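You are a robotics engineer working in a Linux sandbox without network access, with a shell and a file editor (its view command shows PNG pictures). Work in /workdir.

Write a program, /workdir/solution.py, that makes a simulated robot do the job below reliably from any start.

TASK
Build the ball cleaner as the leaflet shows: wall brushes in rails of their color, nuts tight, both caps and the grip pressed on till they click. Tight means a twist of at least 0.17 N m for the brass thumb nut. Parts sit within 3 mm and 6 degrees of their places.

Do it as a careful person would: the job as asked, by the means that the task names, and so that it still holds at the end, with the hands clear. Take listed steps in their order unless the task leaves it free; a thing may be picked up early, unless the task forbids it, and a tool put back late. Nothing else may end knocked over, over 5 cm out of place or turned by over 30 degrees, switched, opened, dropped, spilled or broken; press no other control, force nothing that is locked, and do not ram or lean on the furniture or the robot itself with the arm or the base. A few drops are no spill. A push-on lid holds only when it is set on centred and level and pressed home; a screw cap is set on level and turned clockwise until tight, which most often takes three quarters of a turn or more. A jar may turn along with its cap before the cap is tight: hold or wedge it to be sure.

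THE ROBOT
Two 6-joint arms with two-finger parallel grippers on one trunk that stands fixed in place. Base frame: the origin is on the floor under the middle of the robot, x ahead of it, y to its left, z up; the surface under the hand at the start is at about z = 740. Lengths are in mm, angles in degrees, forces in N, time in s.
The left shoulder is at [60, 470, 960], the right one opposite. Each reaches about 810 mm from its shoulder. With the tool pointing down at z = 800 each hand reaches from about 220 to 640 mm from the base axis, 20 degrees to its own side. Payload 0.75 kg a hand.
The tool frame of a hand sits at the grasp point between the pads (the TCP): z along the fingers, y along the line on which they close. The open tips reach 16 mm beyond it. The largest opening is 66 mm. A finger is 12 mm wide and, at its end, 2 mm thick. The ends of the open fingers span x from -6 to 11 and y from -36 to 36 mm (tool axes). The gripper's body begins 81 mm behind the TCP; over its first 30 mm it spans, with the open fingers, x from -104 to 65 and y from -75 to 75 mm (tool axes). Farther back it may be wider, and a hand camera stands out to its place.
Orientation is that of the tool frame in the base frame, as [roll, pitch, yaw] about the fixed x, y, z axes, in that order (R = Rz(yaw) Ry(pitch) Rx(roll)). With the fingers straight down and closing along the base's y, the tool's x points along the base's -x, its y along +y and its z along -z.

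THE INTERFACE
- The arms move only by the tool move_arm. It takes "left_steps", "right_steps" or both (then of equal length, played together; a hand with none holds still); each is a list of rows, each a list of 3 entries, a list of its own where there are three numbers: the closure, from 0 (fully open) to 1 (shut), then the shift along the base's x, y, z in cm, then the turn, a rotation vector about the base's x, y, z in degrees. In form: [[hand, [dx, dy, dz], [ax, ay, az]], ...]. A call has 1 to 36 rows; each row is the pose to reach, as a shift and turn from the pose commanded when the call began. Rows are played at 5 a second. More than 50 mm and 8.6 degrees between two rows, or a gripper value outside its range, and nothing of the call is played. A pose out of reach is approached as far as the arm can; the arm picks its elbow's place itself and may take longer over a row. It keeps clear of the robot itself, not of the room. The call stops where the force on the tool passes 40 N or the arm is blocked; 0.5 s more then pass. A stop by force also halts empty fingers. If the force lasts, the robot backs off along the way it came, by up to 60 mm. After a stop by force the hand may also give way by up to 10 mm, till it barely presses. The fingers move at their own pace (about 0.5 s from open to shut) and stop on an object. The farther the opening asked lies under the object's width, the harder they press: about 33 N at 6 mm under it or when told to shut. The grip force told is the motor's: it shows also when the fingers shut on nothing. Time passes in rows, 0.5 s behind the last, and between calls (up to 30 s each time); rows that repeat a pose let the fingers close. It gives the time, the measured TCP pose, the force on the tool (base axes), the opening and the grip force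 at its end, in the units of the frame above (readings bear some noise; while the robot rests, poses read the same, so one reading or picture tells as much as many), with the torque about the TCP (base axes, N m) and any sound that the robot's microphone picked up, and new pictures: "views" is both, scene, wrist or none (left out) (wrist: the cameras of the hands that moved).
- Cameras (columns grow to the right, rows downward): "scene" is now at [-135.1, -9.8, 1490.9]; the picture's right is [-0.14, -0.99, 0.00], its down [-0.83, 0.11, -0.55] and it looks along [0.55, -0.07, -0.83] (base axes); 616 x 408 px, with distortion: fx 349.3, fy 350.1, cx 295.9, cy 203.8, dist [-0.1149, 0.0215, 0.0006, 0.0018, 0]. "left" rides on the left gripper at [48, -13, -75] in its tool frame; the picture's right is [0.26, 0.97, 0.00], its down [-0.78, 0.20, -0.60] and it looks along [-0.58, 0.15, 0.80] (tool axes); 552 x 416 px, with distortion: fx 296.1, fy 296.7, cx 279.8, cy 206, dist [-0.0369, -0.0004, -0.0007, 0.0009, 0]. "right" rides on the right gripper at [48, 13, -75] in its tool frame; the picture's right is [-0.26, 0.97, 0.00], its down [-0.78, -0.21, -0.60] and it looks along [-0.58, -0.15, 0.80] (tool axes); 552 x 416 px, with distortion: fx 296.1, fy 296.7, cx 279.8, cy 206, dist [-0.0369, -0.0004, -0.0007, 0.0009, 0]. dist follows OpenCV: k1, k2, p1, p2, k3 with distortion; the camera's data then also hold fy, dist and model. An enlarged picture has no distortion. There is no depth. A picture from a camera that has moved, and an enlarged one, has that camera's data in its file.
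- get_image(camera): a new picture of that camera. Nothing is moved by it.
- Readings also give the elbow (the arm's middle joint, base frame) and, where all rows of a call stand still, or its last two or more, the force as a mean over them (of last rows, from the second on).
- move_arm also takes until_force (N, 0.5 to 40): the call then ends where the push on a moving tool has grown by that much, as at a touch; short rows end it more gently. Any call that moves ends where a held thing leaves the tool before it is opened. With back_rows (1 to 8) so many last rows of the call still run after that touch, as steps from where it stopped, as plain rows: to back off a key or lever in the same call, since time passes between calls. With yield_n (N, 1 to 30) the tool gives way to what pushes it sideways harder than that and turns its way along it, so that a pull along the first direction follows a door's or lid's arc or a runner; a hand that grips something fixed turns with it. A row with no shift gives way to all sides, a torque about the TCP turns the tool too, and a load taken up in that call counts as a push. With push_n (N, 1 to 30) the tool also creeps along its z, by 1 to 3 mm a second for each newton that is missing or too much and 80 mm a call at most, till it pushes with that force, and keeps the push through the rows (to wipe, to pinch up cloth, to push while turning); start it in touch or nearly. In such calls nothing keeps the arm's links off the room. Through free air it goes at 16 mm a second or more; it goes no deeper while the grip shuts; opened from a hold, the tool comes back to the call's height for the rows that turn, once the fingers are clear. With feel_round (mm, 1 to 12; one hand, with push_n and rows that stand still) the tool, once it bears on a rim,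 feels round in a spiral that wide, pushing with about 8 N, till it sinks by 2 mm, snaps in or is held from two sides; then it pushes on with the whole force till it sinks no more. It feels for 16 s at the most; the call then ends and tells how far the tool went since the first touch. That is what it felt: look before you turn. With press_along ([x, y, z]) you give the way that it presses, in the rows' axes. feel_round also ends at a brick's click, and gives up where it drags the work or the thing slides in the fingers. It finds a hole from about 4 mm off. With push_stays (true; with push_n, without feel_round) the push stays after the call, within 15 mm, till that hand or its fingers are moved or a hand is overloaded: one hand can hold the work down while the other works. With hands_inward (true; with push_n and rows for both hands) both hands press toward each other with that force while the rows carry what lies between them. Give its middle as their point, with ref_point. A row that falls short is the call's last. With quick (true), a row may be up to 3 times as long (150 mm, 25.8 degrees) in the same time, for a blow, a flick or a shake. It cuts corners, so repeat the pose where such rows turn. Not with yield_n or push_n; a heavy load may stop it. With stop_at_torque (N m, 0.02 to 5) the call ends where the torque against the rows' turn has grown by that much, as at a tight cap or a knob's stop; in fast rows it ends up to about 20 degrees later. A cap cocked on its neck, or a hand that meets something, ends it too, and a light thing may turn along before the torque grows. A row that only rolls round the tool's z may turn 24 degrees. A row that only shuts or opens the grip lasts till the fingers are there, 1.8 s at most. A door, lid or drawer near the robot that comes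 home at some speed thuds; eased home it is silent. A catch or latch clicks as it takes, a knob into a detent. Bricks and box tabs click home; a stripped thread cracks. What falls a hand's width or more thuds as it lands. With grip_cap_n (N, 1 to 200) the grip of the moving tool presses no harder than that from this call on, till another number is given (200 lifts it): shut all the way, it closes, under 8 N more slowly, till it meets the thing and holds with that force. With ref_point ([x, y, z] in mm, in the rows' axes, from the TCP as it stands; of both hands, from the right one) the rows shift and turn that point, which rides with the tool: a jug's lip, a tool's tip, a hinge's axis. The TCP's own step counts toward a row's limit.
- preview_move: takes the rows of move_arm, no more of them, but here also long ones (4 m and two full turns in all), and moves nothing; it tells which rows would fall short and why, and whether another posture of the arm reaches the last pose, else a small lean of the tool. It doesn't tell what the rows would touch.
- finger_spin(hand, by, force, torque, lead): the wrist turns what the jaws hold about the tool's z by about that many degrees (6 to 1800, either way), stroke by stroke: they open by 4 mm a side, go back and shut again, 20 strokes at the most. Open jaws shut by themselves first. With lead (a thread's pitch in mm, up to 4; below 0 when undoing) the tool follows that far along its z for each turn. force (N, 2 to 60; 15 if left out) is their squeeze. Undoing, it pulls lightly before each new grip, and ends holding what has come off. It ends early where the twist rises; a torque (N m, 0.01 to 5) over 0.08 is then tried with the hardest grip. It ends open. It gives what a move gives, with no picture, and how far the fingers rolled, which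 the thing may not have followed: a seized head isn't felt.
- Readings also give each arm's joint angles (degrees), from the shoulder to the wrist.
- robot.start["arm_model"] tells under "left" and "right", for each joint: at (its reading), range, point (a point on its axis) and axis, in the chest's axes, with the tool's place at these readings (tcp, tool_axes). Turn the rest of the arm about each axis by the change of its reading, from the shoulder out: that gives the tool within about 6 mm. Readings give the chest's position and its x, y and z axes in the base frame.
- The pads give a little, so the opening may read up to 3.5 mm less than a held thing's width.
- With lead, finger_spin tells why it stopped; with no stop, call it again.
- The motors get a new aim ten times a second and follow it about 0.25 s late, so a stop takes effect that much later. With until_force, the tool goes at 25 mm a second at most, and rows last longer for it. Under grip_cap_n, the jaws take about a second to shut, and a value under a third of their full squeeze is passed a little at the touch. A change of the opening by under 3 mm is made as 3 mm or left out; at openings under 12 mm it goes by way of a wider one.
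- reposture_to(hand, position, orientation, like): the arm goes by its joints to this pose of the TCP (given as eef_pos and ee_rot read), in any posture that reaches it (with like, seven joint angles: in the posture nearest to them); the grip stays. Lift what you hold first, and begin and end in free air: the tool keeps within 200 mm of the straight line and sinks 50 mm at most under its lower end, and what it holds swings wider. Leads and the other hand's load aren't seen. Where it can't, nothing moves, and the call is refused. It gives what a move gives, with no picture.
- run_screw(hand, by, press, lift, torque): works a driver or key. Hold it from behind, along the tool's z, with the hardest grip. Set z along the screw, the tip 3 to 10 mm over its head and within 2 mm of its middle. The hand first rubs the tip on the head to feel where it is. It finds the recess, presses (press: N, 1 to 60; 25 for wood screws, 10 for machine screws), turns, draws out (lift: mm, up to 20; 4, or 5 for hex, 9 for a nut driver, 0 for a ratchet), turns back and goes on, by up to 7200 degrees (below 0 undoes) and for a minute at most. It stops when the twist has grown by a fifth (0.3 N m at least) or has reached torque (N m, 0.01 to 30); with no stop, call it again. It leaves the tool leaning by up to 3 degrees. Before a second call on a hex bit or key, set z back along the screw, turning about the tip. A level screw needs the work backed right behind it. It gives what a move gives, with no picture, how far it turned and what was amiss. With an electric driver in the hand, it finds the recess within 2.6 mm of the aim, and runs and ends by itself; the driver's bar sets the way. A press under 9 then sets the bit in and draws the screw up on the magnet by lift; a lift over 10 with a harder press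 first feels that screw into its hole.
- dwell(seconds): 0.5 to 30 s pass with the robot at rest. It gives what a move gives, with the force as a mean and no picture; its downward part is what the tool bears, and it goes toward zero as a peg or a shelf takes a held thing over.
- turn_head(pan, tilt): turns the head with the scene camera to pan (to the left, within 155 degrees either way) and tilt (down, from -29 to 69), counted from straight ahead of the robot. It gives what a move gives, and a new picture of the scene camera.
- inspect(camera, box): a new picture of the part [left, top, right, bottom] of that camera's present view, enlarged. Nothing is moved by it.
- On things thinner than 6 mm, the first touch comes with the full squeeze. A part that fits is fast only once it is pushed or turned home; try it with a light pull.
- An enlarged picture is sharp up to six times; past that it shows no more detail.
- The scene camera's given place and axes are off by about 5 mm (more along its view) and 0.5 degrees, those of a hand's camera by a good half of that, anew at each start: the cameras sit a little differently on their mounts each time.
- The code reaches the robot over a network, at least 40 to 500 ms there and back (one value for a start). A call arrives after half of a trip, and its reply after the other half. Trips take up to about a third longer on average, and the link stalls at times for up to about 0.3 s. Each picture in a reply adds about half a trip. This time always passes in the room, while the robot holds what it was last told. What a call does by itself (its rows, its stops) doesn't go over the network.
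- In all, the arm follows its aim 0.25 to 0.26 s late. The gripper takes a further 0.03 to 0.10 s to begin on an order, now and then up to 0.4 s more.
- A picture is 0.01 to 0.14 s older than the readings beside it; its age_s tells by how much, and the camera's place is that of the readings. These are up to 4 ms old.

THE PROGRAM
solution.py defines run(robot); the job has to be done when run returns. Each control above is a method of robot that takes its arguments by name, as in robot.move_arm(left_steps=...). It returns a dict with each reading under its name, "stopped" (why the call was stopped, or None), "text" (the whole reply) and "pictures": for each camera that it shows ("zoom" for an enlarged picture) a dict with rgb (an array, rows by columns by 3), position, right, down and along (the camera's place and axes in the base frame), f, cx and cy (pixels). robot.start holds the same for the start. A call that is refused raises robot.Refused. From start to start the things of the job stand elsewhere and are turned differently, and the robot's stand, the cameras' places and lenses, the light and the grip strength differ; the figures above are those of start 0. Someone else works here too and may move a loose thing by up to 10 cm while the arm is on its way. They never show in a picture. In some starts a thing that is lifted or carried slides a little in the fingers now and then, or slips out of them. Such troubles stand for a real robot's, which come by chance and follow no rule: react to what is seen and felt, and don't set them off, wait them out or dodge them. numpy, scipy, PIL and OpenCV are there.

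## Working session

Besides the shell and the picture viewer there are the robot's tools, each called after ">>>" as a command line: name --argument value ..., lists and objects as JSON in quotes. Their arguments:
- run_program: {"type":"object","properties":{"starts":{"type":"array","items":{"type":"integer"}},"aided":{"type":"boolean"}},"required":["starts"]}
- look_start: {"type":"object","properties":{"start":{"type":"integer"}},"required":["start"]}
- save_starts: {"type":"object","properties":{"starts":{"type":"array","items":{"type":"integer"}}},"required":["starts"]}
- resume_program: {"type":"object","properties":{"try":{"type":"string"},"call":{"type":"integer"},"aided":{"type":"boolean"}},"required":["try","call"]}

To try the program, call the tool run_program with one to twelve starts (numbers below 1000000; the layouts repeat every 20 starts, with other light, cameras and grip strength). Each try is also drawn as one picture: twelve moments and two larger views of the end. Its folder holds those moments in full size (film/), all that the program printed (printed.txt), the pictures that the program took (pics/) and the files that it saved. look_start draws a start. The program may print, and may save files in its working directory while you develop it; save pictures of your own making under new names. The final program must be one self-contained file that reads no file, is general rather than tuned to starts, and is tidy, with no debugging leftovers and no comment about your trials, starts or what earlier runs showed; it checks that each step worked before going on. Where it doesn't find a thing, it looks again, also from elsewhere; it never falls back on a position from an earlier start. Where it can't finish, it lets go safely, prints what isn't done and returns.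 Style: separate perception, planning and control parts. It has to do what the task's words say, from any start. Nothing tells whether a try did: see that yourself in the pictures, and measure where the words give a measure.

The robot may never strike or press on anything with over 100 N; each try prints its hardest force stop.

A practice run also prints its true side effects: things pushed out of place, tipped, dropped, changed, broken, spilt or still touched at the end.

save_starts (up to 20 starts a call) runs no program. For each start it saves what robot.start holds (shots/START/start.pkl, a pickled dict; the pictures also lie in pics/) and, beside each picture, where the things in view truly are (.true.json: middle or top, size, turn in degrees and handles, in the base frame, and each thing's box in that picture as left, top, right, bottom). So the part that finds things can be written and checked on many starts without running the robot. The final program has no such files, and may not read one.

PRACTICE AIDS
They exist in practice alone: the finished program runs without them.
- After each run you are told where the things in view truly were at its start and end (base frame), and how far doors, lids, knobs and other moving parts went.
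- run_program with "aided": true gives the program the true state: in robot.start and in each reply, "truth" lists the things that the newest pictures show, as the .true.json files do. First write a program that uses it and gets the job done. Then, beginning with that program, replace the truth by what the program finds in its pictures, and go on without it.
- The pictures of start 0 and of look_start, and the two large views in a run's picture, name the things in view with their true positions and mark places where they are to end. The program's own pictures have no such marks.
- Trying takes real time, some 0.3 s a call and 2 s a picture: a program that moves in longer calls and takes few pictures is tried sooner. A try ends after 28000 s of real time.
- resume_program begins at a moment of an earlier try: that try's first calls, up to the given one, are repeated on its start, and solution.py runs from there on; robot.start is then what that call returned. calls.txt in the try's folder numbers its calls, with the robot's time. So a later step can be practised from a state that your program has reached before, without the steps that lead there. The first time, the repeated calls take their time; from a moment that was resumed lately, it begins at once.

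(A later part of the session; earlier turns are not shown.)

```bash
cd /workdir; cat src/a_geometry.py src/b_parts.py
```

```text
"""Builds the ball cleaner from its leaflet with two soft arms and three cameras.

Lengths are in mm, angles in degrees, and poses are 4 x 4 matrices in the base frame.
"""
from collections import namedtuple
from functools import cached_property
from itertools import islice

import cv2
import numpy as np
from scipy.linalg import block_diag
from scipy.spatial import ConvexHull
from scipy.spatial.transform import Rotation

# =============================================================================
# Geometry: poses and solid shapes
# =============================================================================


def turn(vector):
    """Rotation matrix of a rotation vector."""
    return cv2.Rodrigues(np.radians(np.asarray(vector, float)))[0]


def turn_vector(rotation):
    return Rotation.from_matrix(rotation).as_rotvec(degrees=True)


def pose(position=(0, 0, 0), rotation=None):
    matrix = np.eye(4)
    matrix[:3, 3] = position
    if rotation is not None:
        matrix[:3, :3] = rotation
    return matrix


def upright(x=0.0, y=0.0, z=0.0, yaw=0.0):
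    return pose((x, y, z), turn((0, 0, yaw)))


def inverse(matrix):
    return pose(-matrix[:3, :3].T @ matrix[:3, 3], matrix[:3, :3].T)


def apply(matrix, points):
    return np.asarray(points, float) @ matrix[:3, :3].T + matrix[:3, 3]


def twist_pose(twist):
    """Pose of six numbers: a shift and a rotation vector."""
    return pose(twist[:3], turn(twist[3:]))


def pose_twist(matrix):
    return np.r_[matrix[:3, 3], turn_vector(matrix[:3, :3])]


def adjoint(matrix):
    """Takes a small twist of the frame `matrix` to the frame that it is given in."""
    rotation = matrix[:3, :3]
    result = np.kron(np.eye(2), rotation)
    result[:3, 3:] = np.radians(np.cross(matrix[:3, 3], rotation.T).T)
    return result


def spread(*sigmas):
    """Covariance of independent errors."""
    return np.diag(np.square(np.array(sigmas, float)))


def carried(matrix, cov):
    """The covariance of a twist of the frame `matrix`, in the frame that it is given in."""
    return adjoint(matrix) @ cov @ adjoint(matrix).T


def yaw_of(matrix):
    return np.degrees(np.arctan2(matrix[1, 0] - matrix[0, 1], matrix[0, 0] + matrix[1, 1]))


def tilt_of(matrix):
    return np.degrees(np.arccos(np.clip(matrix[2, 2], -1, 1)))


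def lifted(matrix, height):
    return pose((0, 0, height)) @ matrix


def wrap(angle, period=360.0):
    return (angle + period / 2) % period - period / 2


def polar(radius, angle):
    return radius * np.cos(np.radians(angle)), radius * np.sin(np.radians(angle))


def along(start, end, step):
    """Evenly spaced points inside a line, with its direction at each."""
    start, end = np.asarray(start, float), np.asarray(end, float)
    length = np.linalg.norm(end - start)
    count = max(1, round(length / step))
    points = start + np.outer((np.arange(count) + 0.5) / count, end - start)
    return points, np.tile((end - start) / length, (count, 1))


UP = np.array([0.0, 0.0, 1.0])
CUBE = np.array([(x, y, z) for x in (-1, 1) for y in (-1, 1) for z in (-1, 1)])


class Round:
    """An upright cylinder or cone; without a colour it is a hole."""

    def __init__(self, radius, low, high, colour=None, at=(0, 0), top_radius=None, edges=True):
        self.radii = (radius, radius if top_radius is None else top_radius)
        self.low, self.high, self.colour, self.edges = low, high, colour, edges
        self.at = np.array(at, float)
        self.bounds = (np.r_[self.at - max(self.radii), low], np.r_[self.at + max(self.radii), high])

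    def radius_at(self, z):
        return np.interp(z, (self.low, self.high), self.radii)

    def holds(self, x, y, z):
        near = np.hypot(x - self.at[0], y - self.at[1]) <= self.radius_at(z)
        return near & (z >= self.low) & (z <= self.high)

    def corners(self, step):
        """Points on its edges, each with the normals of the two faces that meet there."""
        for z, radius in zip((self.low, self.high), self.radii):
            count = max(12, round(2 * np.pi * radius / step))
            out = np.c_[(*polar(1, np.arange(count) * 360 / count), np.zeros(count))]
            yield np.r_[self.at, z] + radius * out, out, np.tile(UP, (count, 1))

    def flanks(self, step):
        """Points on its axis with their radii, from which its outline is found."""
        points = along((*self.at, self.low), (*self.at, self.high), step)[0]
        return np.c_[points, self.radius_at(points[:, 2])]


class Prism:
    """An upright prism on a convex outline; without a colour it is a hole."""

    def __init__(self, outline, low, high, colour=None, edges=True):
        outline = np.array(outline, float)
        self.outline = outline[ConvexHull(outline).vertices]
        self.low, self.high, self.colour, self.edges = low, high, colour, edges
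        sides = np.roll(self.outline, -1, axis=0) - self.outline
        self.normals = np.c_[sides[:, 1], -sides[:, 0], np.zeros(len(sides))]
        self.normals /= np.linalg.norm(self.normals, axis=1, keepdims=True)
        self.bounds = (np.r_[outline.min(0), low], np.r_[outline.max(0), high])

    def holds(self, x, y, z):
        within = True
        for corner, normal in zip(self.outline, self.normals):
            within = within & ((x - corner[0]) * normal[0] + (y - corner[1]) * normal[1] <= 0)
        return within & (z >= self.low) & (z <= self.high)

    def corners(self, step):
        for i, (corner, normal) in enumerate(zip(self.outline, self.normals)):
            following = self.outline[(i + 1) % len(self.outline)]
            lines = [((*corner, z), (*following, z), UP) for z in (self.low, self.high)]
            if normal @ self.normals[i - 1] < 0.6:
                lines.append(((*corner, self.low), (*corner, self.high), self.normals[i - 1]))
            for start, end, other in lines:
                points = along(start, end, step)[0]
                yield points, np.tile(normal, (len(points), 1)), np.tile(other, (len(points), 1))

    def flanks(self, step):
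        return np.zeros((0, 4))


def block(xs, ys, zs, colour=None, yaw=0.0, edges=True):
    outline = np.array([(x, y) for x in xs for y in ys], float) @ turn((0, 0, yaw))[:2, :2].T
    return Prism(outline, *zs, colour, edges)


def rounded(circles, low, high, colour):
    """A prism drawn tight round some circles, each given as (x, y, radius)."""
    angles = np.arange(0, 360, 15)
    outline = np.vstack([np.c_[polar(radius, angles)] + (x, y) for x, y, radius in circles])
    return Prism(outline, low, high, colour)


class Model:
    """A part made of shapes, added or cut away in their order, with points on its edges."""

    def __init__(self, shapes, step=2.5, cell=0.5):
        self.shapes, self.cell = shapes, cell
        solids = [shape for shape in shapes if shape.colour]
        self.low = np.min([shape.bounds[0] for shape in solids], axis=0)
        self.high = np.max([shape.bounds[1] for shape in solids], axis=0)
        self.hull = np.vstack([corner[0] for shape in solids for corner in shape.corners(step)])
        drawn = [shape for shape in shapes if shape.edges]
        found = [corner for shape in drawn for corner in shape.corners(step)]
        points, first, second = (np.vstack(column) for column in zip(*found))
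        filled = sum(self.holds(points + 0.2 * (a * first + b * second)).astype(int)
                     for a in (-1, 1) for b in (-1, 1))
        real = filled % 2 == 1
        self.points, self.tangents = points[real], np.cross(first, second)[real]
        self.flanks = np.vstack([np.zeros((0, 4))] + [s.flanks(step) for s in drawn if s.colour])

    def holds(self, points):
        filled = np.zeros(len(points), bool)
        for shape in self.shapes:
            filled[shape.holds(*points.T)] = bool(shape.colour)
        return filled

    @cached_property
    def cells(self):
        """The part as a grid of shape numbers (0 is empty), to trace lines of sight through."""
        axes = [np.arange(a + self.cell / 2, b, self.cell) for a, b in zip(self.low, self.high)]
        cells = np.zeros([len(axis) for axis in axes], np.uint8)
        for i, shape in enumerate(self.shapes):
            box = tuple(slice(*np.searchsorted(axis, ends)) for axis, ends in zip(axes, zip(*shape.bounds)))
            within = shape.holds(*np.ix_(*(axis[span] for axis, span in zip(axes, box))))
            cells[box][within] = i + 1 if shape.colour else 0
        return cells

    @cached_property
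    def relief(self):
        """The height of the part over each cell of its ground plan, with a border of nothing."""
        filled = self.cells > 0
        tops = self.low[2] + self.cell * (filled.shape[2] - filled[..., ::-1].argmax(2))
        return np.pad(np.where(filled.any(2), tops, -np.inf), 1, constant_values=-np.inf)

    def top(self, spots):
        index = np.clip((spots - self.low[:2]) / self.cell + 1, 0, np.array(self.relief.shape) - 1)
        return self.relief[tuple(index.astype(int).T)]

    def edges(self, eye):
        """Edge points with their directions and a spot in the free air beside each.

        They take in the outlines of round sides as seen from `eye`.
        """
        centres, radii = self.flanks[:, :3], self.flanks[:, 3]
        toward = eye[:2] - centres[:, :2]
        bearing = np.degrees(np.arctan2(toward[:, 1], toward[:, 0]))
        half = np.degrees(np.arccos(np.minimum(radii / np.linalg.norm(toward, axis=1), 1)))
        found = [(self.points, self.tangents, self.points)]
        for side in (-1, 1):
            out = np.c_[(*polar(1, bearing + side * half), np.zeros(len(radii)))]
            rim = centres + out * radii[:, None]
            real = ~self.holds(rim + 0.3 * out) & self.holds(rim - 0.3 * out)
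            found.append((rim[real], np.tile(UP, (real.sum(), 1)), (rim + self.cell * out)[real]))
        return [np.vstack(column) for column in zip(*found)]

    def trace(self, starts, ends):
        """Shape numbers met along straight lines, one row for each line."""
        span = ends - starts
        span[np.abs(span) < 1e-9] = 1e-9
        a, b = (self.low - starts) / span, (self.high - starts) / span
        enter = np.maximum(np.minimum(a, b).max(1), 0)
        leave = np.minimum(np.maximum(a, b).min(1), 1)
        crossing = enter < leave
        if not crossing.any():
            return np.zeros((len(starts), 1), np.uint8)
        first = (starts + enter[:, None] * span - self.low)[crossing] / self.cell
        inside = ((leave - enter)[:, None] * span)[crossing] / self.cell
        count = int(np.linalg.norm(inside, axis=1).max() / 1.5) + 1
        shares = (np.arange(count, dtype=np.float32) + 0.5) / count
        index = tuple(np.clip((first[:, k, None] + inside[:, k, None] * shares).astype(int), 0, size - 1)
                      for k, size in enumerate(self.cells.shape))
        met = np.zeros((len(starts), count), np.uint8)
        met[crossing] = self.cells[index]
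        return met

    def surface(self, eye, count):
        """Some points on the faces that are seen from `eye`, with their colours."""
        filled = np.argwhere(self.cells[::2, ::2, ::2])
        inner = self.low + (2 * filled[np.random.default_rng(0).integers(len(filled), size=count)] + 0.5) * self.cell
        toward = (eye - inner) / np.linalg.norm(eye - inner, axis=1, keepdims=True)
        shares = np.arange(0, np.linalg.norm(self.high - self.low), 1.0)
        lines = inner[:, None] + toward[:, None] * shares[::-1, None]
        index = ((lines - self.low) / self.cell).astype(int)
        inside = np.all((lines >= self.low) & (index < self.cells.shape), axis=2)
        met = np.zeros(inside.shape, np.uint8)
        met[inside] = self.cells[tuple(index[inside].T)]
        first = np.arange(count), np.argmax(met > 0, axis=1)
        return lines[first], [self.shapes[number - 1].colour for number in met[first]]

    def hides(self, points, eye):
        toward = eye - points
        starts = points + 3 * self.cell * toward / np.linalg.norm(toward, axis=1, keepdims=True)
        return np.count_nonzero(self.trace(starts, np.tile(eye, (len(points), 1))), axis=1) > 1


class Wedge:
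    """A convex lump of the robot: it hides what lies behind it and has a few sharp edges."""

    def __init__(self, vertices, lines=()):
        self.vertices = np.array(vertices, float)
        self.planes = ConvexHull(self.vertices).equations
        sampled = [along(start, end, 1.5) for start, end in lines]
        self.points = np.vstack([np.zeros((0, 3))] + [points for points, _ in sampled])
        self.tangents = np.vstack([np.zeros((0, 3))] + [tangents for _, tangents in sampled])

    def edges(self, eye):
        return self.points, self.tangents, self.points

    def meets(self, points, margin):
        return np.any(np.all(points @ self.planes[:, :3].T + self.planes[:, 3] < margin, axis=1))

    def hides(self, points, eye):
        height = points @ self.planes[:, :3].T + self.planes[:, 3]
        rate = (eye - points) @ self.planes[:, :3].T
        crossing = -height / np.where(np.abs(rate) < 1e-9, 1e-9, rate)
        enter = np.where(rate < 0, crossing, 0).max(1)
        leave = np.where(rate >= 0, crossing, 1).min(1)
        return np.maximum(enter, 0) < leave


# =============================================================================
# The kit: shapes of the parts, their seats in the leaflet, and the robot's hand
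# =============================================================================

STUDS = [polar(88, angle) for angle in (0, -110, 110)]
RAILS = {135: "red", -135: "blue", -45: "red", 45: "blue"}
PORT = (-46, 0)
CRANK_PIN, CRANK_TOP = (0, -62.5), 10
FLOOR, RAIL_TOP, RIM, POST_TOP, STUD_TOP = 16, 64, 78, 53, 103


# Each colour beside the table's: its tint, how far that may be off, and its least and most brightness.
Colour = namedtuple("Colour", "tint slack dark bright")
COLOURS = {
    "wood": Colour((1.17, 1.03, 0.81), 0.13, 0.55, 1.2), "cream": Colour((1.05, 1.02, 0.94), 0.09, 1.0, 1.5),
    "black": Colour((1.03, 1.0, 0.97), 0.35, 0.0, 0.4), "grey": Colour((1.05, 1.0, 0.95), 0.18, 0.15, 0.9),
    "steel": Colour((1.04, 1.0, 0.96), 0.17, 0.45, 0.85), "brass": Colour((1.5, 1.12, 0.37), 0.22, 0.3, 0.8),
    "yellow": Colour((1.43, 1.17, 0.4), 0.3, 0.1, 0.6), "orange": Colour((1.73, 0.92, 0.35), 0.25, 0.25, 0.8),
    "red": Colour((1.9, 0.62, 0.48), 0.33, 0.08, 0.7), "blue": Colour((0.52, 0.88, 1.6), 0.42, 0.08, 0.75),
    "teal": Colour((0.47, 1.28, 1.25), 0.27, 0.2, 0.85), "green": Colour((0.66, 1.45, 0.89), 0.18, 0.3, 0.65),
    "dark green": Colour((0.74, 1.31, 0.95), 0.3, 0.05, 0.5),
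}


def tub_shapes():
    shapes = [rounded([(x, y, 19.5) for x in (-75.5, 75.5) for y in (-75.5, 75.5)], 0, 8, "dark green"),
              Round(74.5, 8, 72.5, "dark green"), Round(79, 72.5, RIM, "dark green"), Round(70, FLOOR, RIM),
              Round(4, FLOOR, POST_TOP, "steel")]
    for at in STUDS:
        shapes += [Round(11, 8, RIM, "dark green", at), Round(3, RIM, STUD_TOP - 1, "steel", at)]
    heights = (FLOOR, RAIL_TOP)
    for angle, colour in RAILS.items():
        shapes += [block((56.5, 69.5), (-24.5, 24.5), heights, colour, angle),
                   block((59.75, 66.25), (-20.25, 20.25), heights, None, angle),
                   block((55, 60), (-16, 16), heights, None, angle)]
    return shapes


def ears(colour):
    return [shape for at in STUDS for shape in (Round(11, 0, 5, colour, at), Round(3.9, 0, 5, None, at))]


def wall_brush(colour, bristles):
    return [block((-3, 3), (-20, 20), (0, 60), colour),
            block((-13, -3), (-12, 12), (4, 48), bristles, edges=False)]


def rotor_shapes():
    paddles = [block((0, 44), (-1.75, 1.75), (1, 28), "orange", angle) for angle in (60, 180, -60)]
    return paddles + [Round(10.5, 0, 30, "orange"), Round(6, 30, 69, "steel"),
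                      block((-4.25, 4.25), (-4.25, 4.25), (69, 79.5), "steel"), Round(3, 79.5, 87.5, "steel")]


# `period` is the turn after which a thing looks the same again: 0 for a round one.
# `share` is the least share of its outline that shows as edges in a picture.
Kind = namedtuple("Kind", "period share model")
KINDS = {
    "board": Kind(180, 0.38, Model([block((-140, 140), (-160, 160), (0, 9), "wood")], 6, 1.5)),
    "tub": Kind(360, 0.42, Model(tub_shapes(), 3, 1)),
    "floor brush": Kind(0, 0.48, Model([Round(47, 0, 2.5, "black"), Round(45, 2.5, 13, "yellow", edges=False),
                                        Round(11.5, 2.5, 24, "black"), Round(4.4, 0, 24)])),
    "red wall brush": Kind(360, 0.48, Model(wall_brush("red", "black"))),
    "blue wall brush": Kind(360, 0.48, Model(wall_brush("blue", "grey"))),
    "rotor": Kind(360, 0.48, Model(rotor_shapes())),
    "seal ring": Kind(360, 0.48, Model([Round(79.5, 0, 5, "black"), Round(70.3, 0, 5)] + ears("black"), 3)),
    "lid": Kind(360, 0.4, Model([Round(79, 0, 5, "cream"), Round(10.2, 0, 5), Round(25, 5, 17, "cream", PORT),
                                 Round(22, 0, 17, None, PORT)] + ears("cream"), 3)),
    "nut": Kind(0, 0.56, Model([Round(6.75, 0, 7, "brass"), Round(12.4, 7, 17, "brass"), Round(3.7, 0, 14)], 2)),
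    "port cap": Kind(0, 0.58, Model([Round(29, 0, 11.5, "green"), Round(27, 11.5, 13, "green", edges=False),
                                     Round(25.5, 0, 9)])),
    "bushing": Kind(0, 0.6, Model([Round(9.5, 0, 6.5, "teal"), Round(14.9, 6.5, 19, "teal"), Round(6.4, 0, 19)], 2)),
    "crank": Kind(360, 0.47, Model([rounded([(0, 0, 12), (*CRANK_PIN, 9)], 0, 10, "steel"),
                                    block((-4.6, 4.6), (-4.6, 4.6), (0, 10)), Round(4, 10, 34, "steel", CRANK_PIN)], 2)),
    "shaft cap": Kind(0, 0.6, Model([Round(10.3, 0, 12.5, "black"), Round(5, 12.5, 15.5, "black", edges=False)], 2)),
    "grip": Kind(0, 0.56, Model([Round(10.8, 0, 31, "red"), Round(12.4, 31, 37, "red"),
                                 Round(6, 37, 40, "red", edges=False), Round(4.5, 0, 26)], 2)),
}
KIT = ["board", "board", "tub", "lid", "seal ring", "floor brush", "rotor", *["red wall brush", "blue wall brush"] * 2,
       "port cap", "crank", "grip", "bushing", "nut", "nut", "nut", "shaft cap"]
# The rotor looks the same after a third of a turn, but for its square.
LOOKALIKES = {"rotor": ((0, 120, -120), Model([block((-4.25, 4.25), (-4.25, 4.25), (69, 79.5), "steel")], 1))}
ON_PEGS = {"seal ring": 12, "lid": 12}
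# The ways in which a fallen part comes to rest: toward which side it tips, and how far.
TIPS = {
    "red wall brush": [(0, 90), (180, 90)], "blue wall brush": [(0, 90), (180, 90)],
    "rotor": [(0, 108), (120, 108), (-120, 108)], "crank": [(0, 90), (180, 90)], "grip": [(0, 87)],
    "nut": [(0, 51), (0, 90), (0, 180)], "bushing": [(0, 50), (0, 90), (0, 180)],
    "port cap": [(0, 90), (0, 180)], "shaft cap": [(0, 90), (0, 180)],
}


def rests(name):
    """The poses in which a part can lie, each over the middle of its patch of ground."""
    poses = []
    for side, angle in [(0, 0)] * ("wall brush" not in name) + TIPS.get(name, []):
        rotation = turn((*polar(angle, side + 90), 0))
        points = KINDS[name].model.hull @ rotation.T
        poses.append(pose(-np.r_[(points.min(0) + points.max(0))[:2] / 2, points[:, 2].min()], rotation))
    return poses


def finger(side):
    """The blade and the root of one finger, from the middle of its pad."""
    def mirrored(points):
        return [(x, side * y, z) for x, y, z in points]

    blade = [(x, y, 17.7) for x in (-2.2, 8.8) for y in (0, 3)]
    blade += [(x, y, -41.3) for x, y in ((21.3, 0), (-21.7, 3), (21.3, 26), (-21.7, 26))]
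    lines = (((7.9, 0.3, 16.7), (-1.5, 0.3, 16.7)), ((7.9, 1.5, 16.7), (16.9, 16.9, -24.3)),
             ((-1.5, 0, 16.7), (-15.6, 3.8, -24.3)))
    root = [(x, y, z) for y in (3, 36)
            for x, z in ((19, -35), (27, -41), (32, -54), (32, -79), (-28, -79), (-20, -39))]
    return Wedge(mirrored(blade), [mirrored(line) for line in lines]), Wedge(mirrored(root))


FINGERS = {side: finger(side) for side in (-1, 1)}


def fingers(width):
    return [(lump, pose((0, side * width / 2, 0))) for side in (-1, 1) for lump in FINGERS[side]]


def box(xs, ys, zs):
    return Wedge([(x, y, z) for x in xs for y in ys for z in zs])


PALM = [box((-104, 65), (-40, 40), (-81, -150)), box((-35, 35), (-75, 75), (-75, -125)),
        box((-40, 40), (-40, 40), (-125, -235)), box((35, 70), (-35, 35), (-62, -90))]
TRUNK = box((-300, 142), (-650, 650), (870, 902))
DOWN = pose(rotation=np.diag([-1.0, 1.0, -1.0]))
PINCH = np.array([3.0, 0.0, 11.0])
TIP = 6.7
OPEN = 66.0


def hand_pose(spot, yaw=0.0, lean=0.0):
    """The tool's pose with the fingers' pinch at a spot; it leans toward its camera."""
    return upright(*spot, yaw) @ pose(rotation=turn((0, -lean, 0))) @ DOWN @ pose(-PINCH)
```

```bash
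cd /workdir; cat src/c_vision.py src/d_belief.py
```

```text
# =============================================================================
# Perception: fitting the models to pictures
# =============================================================================

Fit = namedtuple("Fit", "pose cov share count")


class Picture:
    """One picture with its lens, the camera's pose as read, and its edges."""

    def __init__(self, data):
        self.rgb = np.asarray(data["rgb"])
        self.focal = np.array([data["f"], data.get("fy") or data["f"]])
        self.centre = np.array([data["cx"], data["cy"]])
        self.dist = np.zeros(5) if data.get("dist") is None else np.asarray(data["dist"], float)
        axes = np.column_stack([data["right"], data["down"], data["along"]])
        self.read = pose(data["position"], Rotation.from_matrix(axes).as_matrix())
        self.size = np.array(self.rgb.shape[1::-1])
        self.smooth = cv2.GaussianBlur(self.rgb.astype(np.float32), (0, 0), 0.7)
        tones = 40 * np.log(self.smooth + 40)
        slopes = [cv2.Sobel(tones, cv2.CV_32F, *axis, scale=0.125) for axis in ((1, 0), (0, 1))]
        self.tensor = [(slopes[a] * slopes[b]).sum(2) for a, b in ((0, 0), (0, 1), (1, 1))]
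        self.grain = max(0.25, float(np.sqrt(np.percentile((self.tensor[0] + self.tensor[2])[::3, ::3], 50))))
        self._likeness = {}

    def project(self, points):
        x, y = (points[:, :2] / np.maximum(points[:, 2:], 1)).T
        k1, k2, p1, p2, _ = self.dist
        r2 = np.minimum(x * x + y * y, 3.0)
        gain = 1 + r2 * (k1 + r2 * k2)
        bent = np.c_[x * gain + 2 * p1 * x * y + p2 * (r2 + 2 * x * x),
                     y * gain + 2 * p2 * x * y + p1 * (r2 + 2 * y * y)]
        return bent * self.focal + self.centre

    def shows(self, points, margin=3):
        pixels = self.project(points)
        return (points[:, 2] > 20) & np.all((pixels > margin) & (pixels < self.size - 1 - margin), axis=1)

    @cached_property
    def gaps(self):
        """For eight edge directions, each pixel's distance from the nearest such edge."""
        xx, xy, yy = (cv2.GaussianBlur(part, (0, 0), 0.8) for part in self.tensor)
        strength = np.sqrt(np.hypot(xx - yy, 2 * xy))
        angle = 0.5 * np.arctan2(2 * xy, xx - yy)
        slopes = [(100 * strength * f(angle)).astype(np.int16) for f in (np.cos, np.sin)]
        limit = 100 * (0.5 + 1.5 * self.grain)
        edges = cv2.Canny(*slopes, 0.7 * limit, limit, L2gradient=True) > 0
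        marks = [edges & (np.abs(wrap(np.degrees(angle) - 22.5 * k, 180)) < 20) for k in range(8)]
        return np.stack([cv2.distanceTransform((~mark).astype(np.uint8), cv2.DIST_L2, 3) for mark in marks])

    def indices(self, points):
        """Rows and columns of the pixels in which points of any array shape lie."""
        pixels = np.clip(self.project(points.reshape(-1, 3)) + 0.5, 0, self.size - 1).astype(int)
        return pixels[:, 1].reshape(points.shape[:-1]), pixels[:, 0].reshape(points.shape[:-1])

    def likeness(self, name, white):
        """How much each pixel looks like a colour, from 0 to 1."""
        if name not in self._likeness:
            colour, balanced = COLOURS[name], (self.smooth + 1) / white.astype(np.float32)
            brightness = balanced.mean(2)
            off = np.square(balanced / brightness[..., None] - np.float32(colour.tint)).sum(2) / colour.slack ** 2
            beyond = (brightness - np.clip(brightness, colour.dark, colour.bright)) / 0.07
            self._likeness[name] = np.exp(-off ** 2 - beyond ** 2)
        return self._likeness[name]

    def colour_share(self, points, colours, white):
        """How well points, along the last axis of an array, show their colours."""
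        rows, columns = self.indices(points)
        return np.mean([self.likeness(name, white)[rows[..., i], columns[..., i]]
                        for i, name in enumerate(colours)], axis=0)

    def edges_across(self, pixels, normals, reach):
        """Offsets and weights of the five strongest edges on a line across each pixel."""
        steps = np.arange(-reach - 2, reach + 3, dtype=np.float32)
        tones = 0
        for side in (-1.5, 0, 1.5):
            origins = pixels + side * normals[:, ::-1] * (1, -1)
            xs, ys = ((origins[:, k, None] + normals[:, k, None] * steps).astype(np.float32) for k in (0, 1))
            tones = tones + cv2.remap(self.smooth, xs, ys, cv2.INTER_LINEAR, borderMode=cv2.BORDER_REPLICATE)
        tones = tones * 40 / (tones.mean(1, keepdims=True) + 120)
        slope = np.linalg.norm(tones[:, 2:] - tones[:, :-2], axis=2) / 2
        before, here, after = slope[:, :-2], slope[:, 1:-1], slope[:, 2:]
        peaks = np.where((here > before) & (here >= after), here, 0)
        offsets = steps[2:-2] + 0.5 * (before - after) / np.minimum(before - 2 * here + after, -1e-6)
        best = np.argsort(-peaks, axis=1)[:, :5]
        peaks = np.maximum(np.take_along_axis(peaks, best, 1) - self.grain, 0) ** 2
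        weights = peaks / (peaks + (0.4 + self.grain) ** 2) * (peaks / (peaks[:, :1] + 1e-9)) ** 0.15
        return np.where(peaks > 0, np.take_along_axis(offsets, best, 1), 99), weights


class Outline:
    """The edge points of a rigid group of models that a camera sees.

    `members` are (model, pose in the group) and `blockers` are (model, pose in the camera's frame).
    """

    def __init__(self, picture, members, placed, blockers=(), limit=700):
        self.picture = picture
        eye = inverse(placed)[:3, 3]
        found = []
        for model, where in members:
            points, tangents, beside = model.edges(apply(inverse(where), eye))
            found.append((apply(where, points), tangents @ where[:3, :3].T, apply(where, beside)))
        points, tangents, beside = (np.vstack(column) for column in zip(*found))
        seen = np.flatnonzero(picture.shows(apply(placed, points)))
        seen = seen[thinned(len(seen), 2 * limit)]
        hiding = [member for member in members if isinstance(member[0], Model)]
        for model, where in hiding + [(model, inverse(placed) @ at) for model, at in blockers]:
            if len(seen):
                local = inverse(where)
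                seen = seen[~model.hides(apply(local, beside[seen]), apply(local, eye))]
        seen = seen[thinned(len(seen), limit)]
        self.points, self.tangents = points[seen], tangents[seen]

    def __len__(self):
        return len(self.points)

    def view(self, placed):
        """Pixels, edge normals, and the pixels' motion for each unit of twist."""
        spots = apply(placed, self.points)
        pixels = self.picture.project(spots)
        by_shift = np.stack([self.picture.project(spots + 0.01 * axis) - pixels
                             for axis in placed[:3, :3].T], axis=2) / 0.01
        by_turn = np.radians(np.cross(self.points[:, None], by_shift))
        runs = np.einsum("nij,nj->ni", by_shift, self.tangents)
        normals = runs[:, ::-1] * (1, -1) / (np.linalg.norm(runs, axis=1, keepdims=True) + 1e-9)
        return pixels, normals, np.concatenate([by_shift, by_turn], axis=2)


def thinned(count, limit):
    """Indices of at most `limit` of `count` things, spread over all of them."""
    return np.sort(np.random.default_rng(0).permutation(count)[:limit])


def sector(normals):
    return np.round(np.degrees(np.arctan2(normals[:, 1], normals[:, 0])) / 22.5).astype(int) % 8


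def sweep(picture, white, model, rest, turns, spots, step):
    """Tries a resting model at many spots and turns of its ground, all in the camera's frame.

    Returns the likely poses of the ground, the best first.
    """
    middle, tried = spots.mean(0), []
    slack = 1.5 + step * picture.focal[0] / middle[2]
    for rotation in turns:
        ground = pose(middle, rotation)
        points, colours = model.surface(inverse(ground @ rest)[:3, 3], 40)
        points = apply(rest, points) @ rotation.T
        rough = picture.colour_share(spots[:, None] + points[:8], colours[:8], white)
        likely = spots[np.argsort(-rough)[:max(60, len(spots) // 12)]]
        outline = Outline(picture, [(model, rest)], ground, limit=90)
        if len(outline):
            pixels = picture.indices(likely[:, None] + outline.points @ rotation.T)
            gaps = picture.gaps[(sector(outline.view(ground)[1]), *pixels)]
            scores = picture.colour_share(likely[:, None] + points, colours, white) \
                + np.maximum(1 - gaps / slack, 0).mean(1)
            tried += [(scores[i], pose(likely[i], rotation)) for i in np.argsort(-scores)[:30]]
    return [ground for score, ground in sorted(tried, key=lambda entry: -entry[0]) if score > 0.6]


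def colour_fit(picture, white, model, placed):
    """How well a model's colours show on it, and how well just beside it, where they should not."""
    eye = inverse(placed)[:3, 3]
    points, colours = model.surface(eye, 240)
    steps = np.cross(points - eye, np.random.default_rng(0).standard_normal(points.shape))
    beside = points + 6 * steps / np.linalg.norm(steps, axis=1, keepdims=True)
    free = np.flatnonzero(~model.trace(np.tile(eye, (len(points), 1)), 2 * beside - eye).any(1))
    return (picture.colour_share(apply(placed, points), colours, white),
            picture.colour_share(apply(placed, beside[free]), [colours[i] for i in free], white) if len(free) else 0)


def search(outline, placed, cov, keep=4):
    """Draws poses from the prior and returns the few whose edges lie nearest to the picture's."""
    picture, random = outline.picture, np.random.default_rng(0)
    pixels, normals, motion = (part[thinned(len(outline), 200)] for part in outline.view(placed))
    root = np.linalg.cholesky(cov)
    motion = (motion @ root).astype(np.float32)
    scatter = np.sqrt(np.square(motion).sum((1, 2)).mean())
    direction = sector(normals)

    def cost(draws, slack):
        spots = pixels[:, :, None] + motion @ draws.T.astype(np.float32) + 0.5
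        xs, ys = (np.clip(spots[:, k].astype(int), 0, picture.size[k] - 1) for k in (0, 1))
        gaps = np.minimum(picture.gaps[direction[:, None], ys, xs] / slack, 1)
        return gaps.mean(0) + 0.004 * np.square(draws).sum(1)

    def distinct(draws, costs, count, apart):
        order = np.argsort(costs)[:400]
        draws, shifts = draws[order], motion[::10] @ draws[order].T
        free, chosen = np.ones(len(draws), bool), []
        while free.any() and len(chosen) < count:
            chosen.append(np.argmax(free))
            free &= np.sqrt(np.square(shifts - shifts[..., chosen[-1], None]).sum(1).mean(0)) > apart
        return draws[chosen]

    draws = 1.3 * random.standard_normal((2500, 6))
    draws[0] = 0
    slack = max(3.0, 0.35 * scatter)
    seeds = distinct(draws, cost(draws, slack), 10, 0.7 * slack)
    stiffness = np.einsum("nij,nik->jk", motion, motion) / len(motion)
    while True:
        step = np.linalg.cholesky(np.linalg.inv(stiffness / (0.3 * slack) ** 2 + 4 * np.eye(6)))
        slack = max(2.5, 0.75 * slack)
        draws = seeds[:, None] + random.standard_normal((len(seeds), 80, 6)) @ step.T
        draws[:, 0] = seeds
        costs = cost(draws.reshape(-1, 6), slack).reshape(len(seeds), -1)
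        seeds = draws[np.arange(len(seeds)), costs.argmin(1)]
        if slack == 2.5:
            return [root @ seed for seed in distinct(seeds, costs.min(1), keep, 2.0)]


def refine(outline, prior, cov, twist, windows=(2.5, 1.8, 1.2, 0.9)):
    """Pulls the outline onto the nearest edges; returns the twist, its information and the support."""
    stiffness = np.linalg.inv(cov)
    for window in windows:
        pixels, normals, motion = outline.view(prior @ twist_pose(twist))
        offsets, strengths = outline.picture.edges_across(pixels, normals, int(3 * window) + 1)
        rows = np.einsum("ni,nij->nj", normals, motion)
        worth = min(1.0, 60 / len(outline)) / 0.6 ** 2
        change = np.zeros(6)
        for _ in range(4):
            nearness = strengths * np.exp(-0.5 * np.square((offsets - (rows @ change)[:, None]) / window))
            weights = worth * nearness / (nearness.sum(1, keepdims=True) + 0.15)
            information = rows.T @ (rows * weights.sum(1, keepdims=True))
            pull = rows.T @ (weights * offsets).sum(1)
            change = np.linalg.solve(information + stiffness, pull - stiffness @ twist)
        twist = twist + change
    return twist, information, float(nearness.max(1).mean())


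def fit(picture, members, prior, cov, blockers=()):
    """The pose of a group of models in the camera's frame, from a prior with its covariance.

    The result's share tells how much of the outline lies on edges of the picture.
    """
    outline = Outline(picture, members, prior, blockers)
    if len(outline) < 12:
        return Fit(prior, cov, 0.0, len(outline))
    stiffness = np.linalg.inv(cov)
    tries = [refine(outline, prior, cov, seed) for seed in [np.zeros(6)] + search(outline, prior, cov)]
    twist = max(tries, key=lambda found: found[2] - 0.004 * found[0] @ stiffness @ found[0])[0]
    outline = Outline(picture, members, prior @ twist_pose(twist), blockers)
    if len(outline) < 12:
        return Fit(prior, cov, 0.0, len(outline))
    twist, information, share = refine(outline, prior, cov, twist, (1.8, 1.2, 0.9, 0.9))
    return Fit(prior @ twist_pose(twist), np.linalg.inv(information + stiffness), share, len(outline))


# =============================================================================
# Perception: what is believed about all poses, with their errors
# =============================================================================


class Belief:
    """One Kalman filter over the errors of the arms, the cameras and the things."""

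    def __init__(self):
        self.cov = np.zeros((0, 0))
        self.owners = []

    def add(self, owner, cov):
        slot = slice(len(self.cov), len(self.cov) + len(cov))
        self.cov = block_diag(self.cov, cov)
        self.owners.append(owner)
        return slot

    def redefine(self, slot, rows, cov=0):
        """Makes some errors a mix of the present ones, plus new noise."""
        change = np.eye(len(self.cov))
        change[slot] = rows
        self.cov = change @ self.cov @ change.T
        self.cov[slot, slot] += cov

    def learn(self, rows, before, shift, after):
        """Takes in that a mix of errors with covariance `before` is `shift`, with covariance `after`."""
        gain = self.cov @ rows.T @ np.linalg.inv(before)
        self.cov -= gain @ (before - after) @ gain.T
        self.cov = (self.cov + self.cov.T) / 2
        change = gain @ shift
        for owner in self.owners:
            owner.correct(change[owner.slot])


class Frame:
    """A frame that rides on another one; the belief holds the error of its pose there."""

    def __init__(self, belief, parent, local, cov):
        self.belief, self.parent, self.local = belief, parent, local
        self.slot = belief.add(self, cov)

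    @property
    def pose(self):
        return self.parent.pose @ self.local if self.parent else self.local

    def rows(self):
        """How the belief's errors move this frame, in its own axes."""
        rows = np.zeros((6, len(self.belief.cov)))
        rows[:, self.slot] = np.eye(6)
        return rows + adjoint(inverse(self.local)) @ self.parent.rows() if self.parent else rows

    def correct(self, change):
        self.local = self.local @ twist_pose(change)

    def seen_from(self, other):
        """Its pose in another frame, and how the belief's errors change that."""
        local = inverse(other.pose) @ self.pose
        return local, self.rows() - adjoint(inverse(local)) @ other.rows()

    def ride_on(self, parent):
        self.local, rows = self.seen_from(parent)
        self.parent = parent
        self.belief.redefine(self.slot, rows)

    def shift(self, offset):
        """Moves the frame by an offset in its own axes, and its errors with it."""
        self.local = self.local @ offset
        self.belief.redefine(self.slot, adjoint(inverse(offset)) @ np.eye(len(self.belief.cov))[self.slot])

    def put(self, parent, local, cov):
        """Forgets what was known of it."""
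        self.parent, self.local = parent, local
        self.belief.redefine(self.slot, 0, cov)

    def loosen(self, cov):
        self.belief.cov[self.slot, self.slot] += cov

    def constrain(self, mixes, shifts, sigmas):
        """Takes in that some mixes of its own twist have the given values, within `sigmas`."""
        rows = np.zeros((len(mixes), len(self.belief.cov)))
        rows[:, self.slot] = mixes
        before = rows @ self.belief.cov @ rows.T + spread(*sigmas)
        self.belief.learn(rows, before, np.asarray(shifts, float), 0 * before)


class Thing(Frame):
    """A part, a board or the tub; it has no parent as long as it is not found.

    `doubt` is the covariance of how it may shift unnoticed, `grasp` tells how it was last held,
    `fast` whether it is screwed or pressed on, and `misses` where a hand has looked for it in vain.
    """

    def __init__(self, belief, name):
        super().__init__(belief, None, np.eye(4), np.eye(6))
        self.name = name
        self.period, self.share, self.model = KINDS[name]
        self.size = np.linalg.norm(self.model.high - self.model.low)
        self.doubt, self.grasp, self.fast, self.misses = None, None, False, []

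    @property
    def root(self):
        """The lowest thing of the stack that it stands in."""
        return self.parent.root if isinstance(self.parent, Thing) else self

    @property
    def corners(self):
        return apply(self.pose, np.where(CUBE > 0, self.model.high, self.model.low))

    @property
    def top(self):
        return apply(self.pose, self.model.hull)[:, 2].max()

    def lose(self):
        """Takes it to be missing; its pose then tells where it was last."""
        self.put(None, self.pose, np.eye(6))

    def miss(self):
        """Notes that a hand did not find it where it was believed to be."""
        if not self.fast:
            self.misses.append(self.pose)
            self.lose()

    def rides_on(self, frame):
        return self.parent is frame or isinstance(self.parent, Thing) and self.parent.rides_on(frame)


class Chain:
    """The kinematics of one arm, as the robot gives them."""

    JOINTS = [0, 1, 3, 4, 5, 6]

    def __init__(self, model, chest):
        self.rest, self.limits = (np.array(model[key])[self.JOINTS] for key in ("at", "range"))
        self.points = apply(chest, np.array(model["point"])[self.JOINTS])
        self.axes = np.array(model["axis"])[self.JOINTS] @ chest[:3, :3].T
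        self.axes /= np.linalg.norm(self.axes, axis=1, keepdims=True)
        tool_axes = Rotation.from_matrix(np.transpose(model["tool_axes"])).as_matrix()
        self.tool = chest @ pose(model["tcp"], tool_axes)

    def links(self, joints):
        """The tool's pose, and a point on each joint's axis with its direction."""
        moved, points, axes = np.eye(4), [], []
        for point, axis, angle in zip(self.points, self.axes, joints - self.rest):
            points.append(apply(moved, point))
            axes.append(moved[:3, :3] @ axis)
            rotation = turn(axis * angle)
            moved = moved @ pose(point - rotation @ point, rotation)
        return moved @ self.tool, np.array(points), np.array(axes)

    def forward(self, joints):
        """The tool's pose, and its twist in its own axes for a degree of each joint."""
        tool, points, axes = self.links(joints)
        shifts = np.radians(np.cross(axes, tool[:3, 3] - points))
        return tool, np.hstack([shifts @ tool[:3, :3], axes @ tool[:3, :3]]).T

    def levers(self, joints):
        """The lever with which the hand's weight turns each joint."""
        tool, points, axes = self.links(joints)
        return -np.cross(axes, apply(tool, (0, 0, -110)) - points)[:, 2]

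    def guess(self, goal):
        """An elbow-up posture from which to solve for a pose."""
        def bearing(tool):
            away = apply(tool, (0, 0, -200)) - self.points[0]
            return np.degrees(np.arctan2(away[1], away[0]))

        swing = self.rest[0] + wrap(bearing(goal) - bearing(self.tool)) * self.axes[0, 2]
        joints = np.array([swing, 35, 90, 0, 55, 0])
        tool, motion = self.forward(joints)
        joints[5] = yaw_of(inverse(tool) @ goal) * motion[5, 5]
        return joints

    def solve(self, goal, joints):
        """Joint angles near `joints` that give this pose, or None."""
        joints, worth = np.array(joints, float), np.array([1, 1, 1, 3, 3, 3.0])
        for _ in range(40):
            tool, motion = self.forward(joints)
            miss, motion = worth * pose_twist(inverse(tool) @ goal), worth[:, None] * motion
            if np.abs(miss).max() < 0.01:
                return joints
            step = np.linalg.solve(motion.T @ motion + 0.01 * np.eye(6), motion.T @ miss)
            joints += step * min(1, 25 / np.abs(step).max())
            joints[2] = max(joints[2], self.limits[2, 0])
        return None


class Linkage:
    """Where an arm's wrist truly is: its joint readings with errors that are learnt from pictures.

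    Each joint has a fixed offset, a sag under its load, and a rest that drifts as the arm moves.
    """

    OFFSET = np.array([1.5, 1.5, 1.5, 2.5, 2.5, 2.5])
    SAG = np.array([0.01, 1.0, 1.0, 1.5, 1.5, 0.01])
    DRIFT = np.array([0.15, 0.15, 0.2, 0.35, 0.35, 0.35])

    def __init__(self, belief, chain, joints):
        self.belief, self.chain, self.joints = belief, chain, joints
        self.errors = np.zeros((3, 6))
        self.slot = belief.add(self, spread(*self.OFFSET, *self.SAG, *self.DRIFT))
        self._pose = None

    def shares(self, joints):
        """How much of each kind of error each joint shows in this posture."""
        return np.array([np.ones(6), self.chain.levers(joints) / (400, 400, 300, 100, 100, 100), np.ones(6)])

    def true_joints(self, joints):
        return joints + (self.errors * self.shares(joints)).sum(0)

    @property
    def pose(self):
        if self._pose is None:
            self._pose = self.chain.links(self.true_joints(self.joints))[0]
        return self._pose

    def rows(self):
        motion = self.chain.forward(self.true_joints(self.joints))[1]
        rows = np.zeros((6, len(self.belief.cov)))
        rows[:, self.slot] = np.hstack([motion * share for share in self.shares(self.joints)])
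        return rows

    def correct(self, change):
        self.errors += change.reshape(3, 6)
        self._pose = None

    def read(self, joints):
        kept = np.exp(-np.linalg.norm(joints - self.joints) / 60)
        drift = slice(self.slot.stop - 6, self.slot.stop)
        self.belief.redefine(drift, kept * np.eye(len(self.belief.cov))[drift],
                             (1 - kept ** 2) * spread(*self.DRIFT))
        self.errors[2] *= kept
        self.joints, self._pose = joints, None

    def solve(self, goal, guess):
        """The readings at which the wrist truly has this pose, or None."""
        true = self.chain.solve(goal, self.true_joints(guess))
        if true is None:
            return None
        joints = true
        for _ in range(2):
            joints = joints + true - self.true_joints(joints)
        return joints
```

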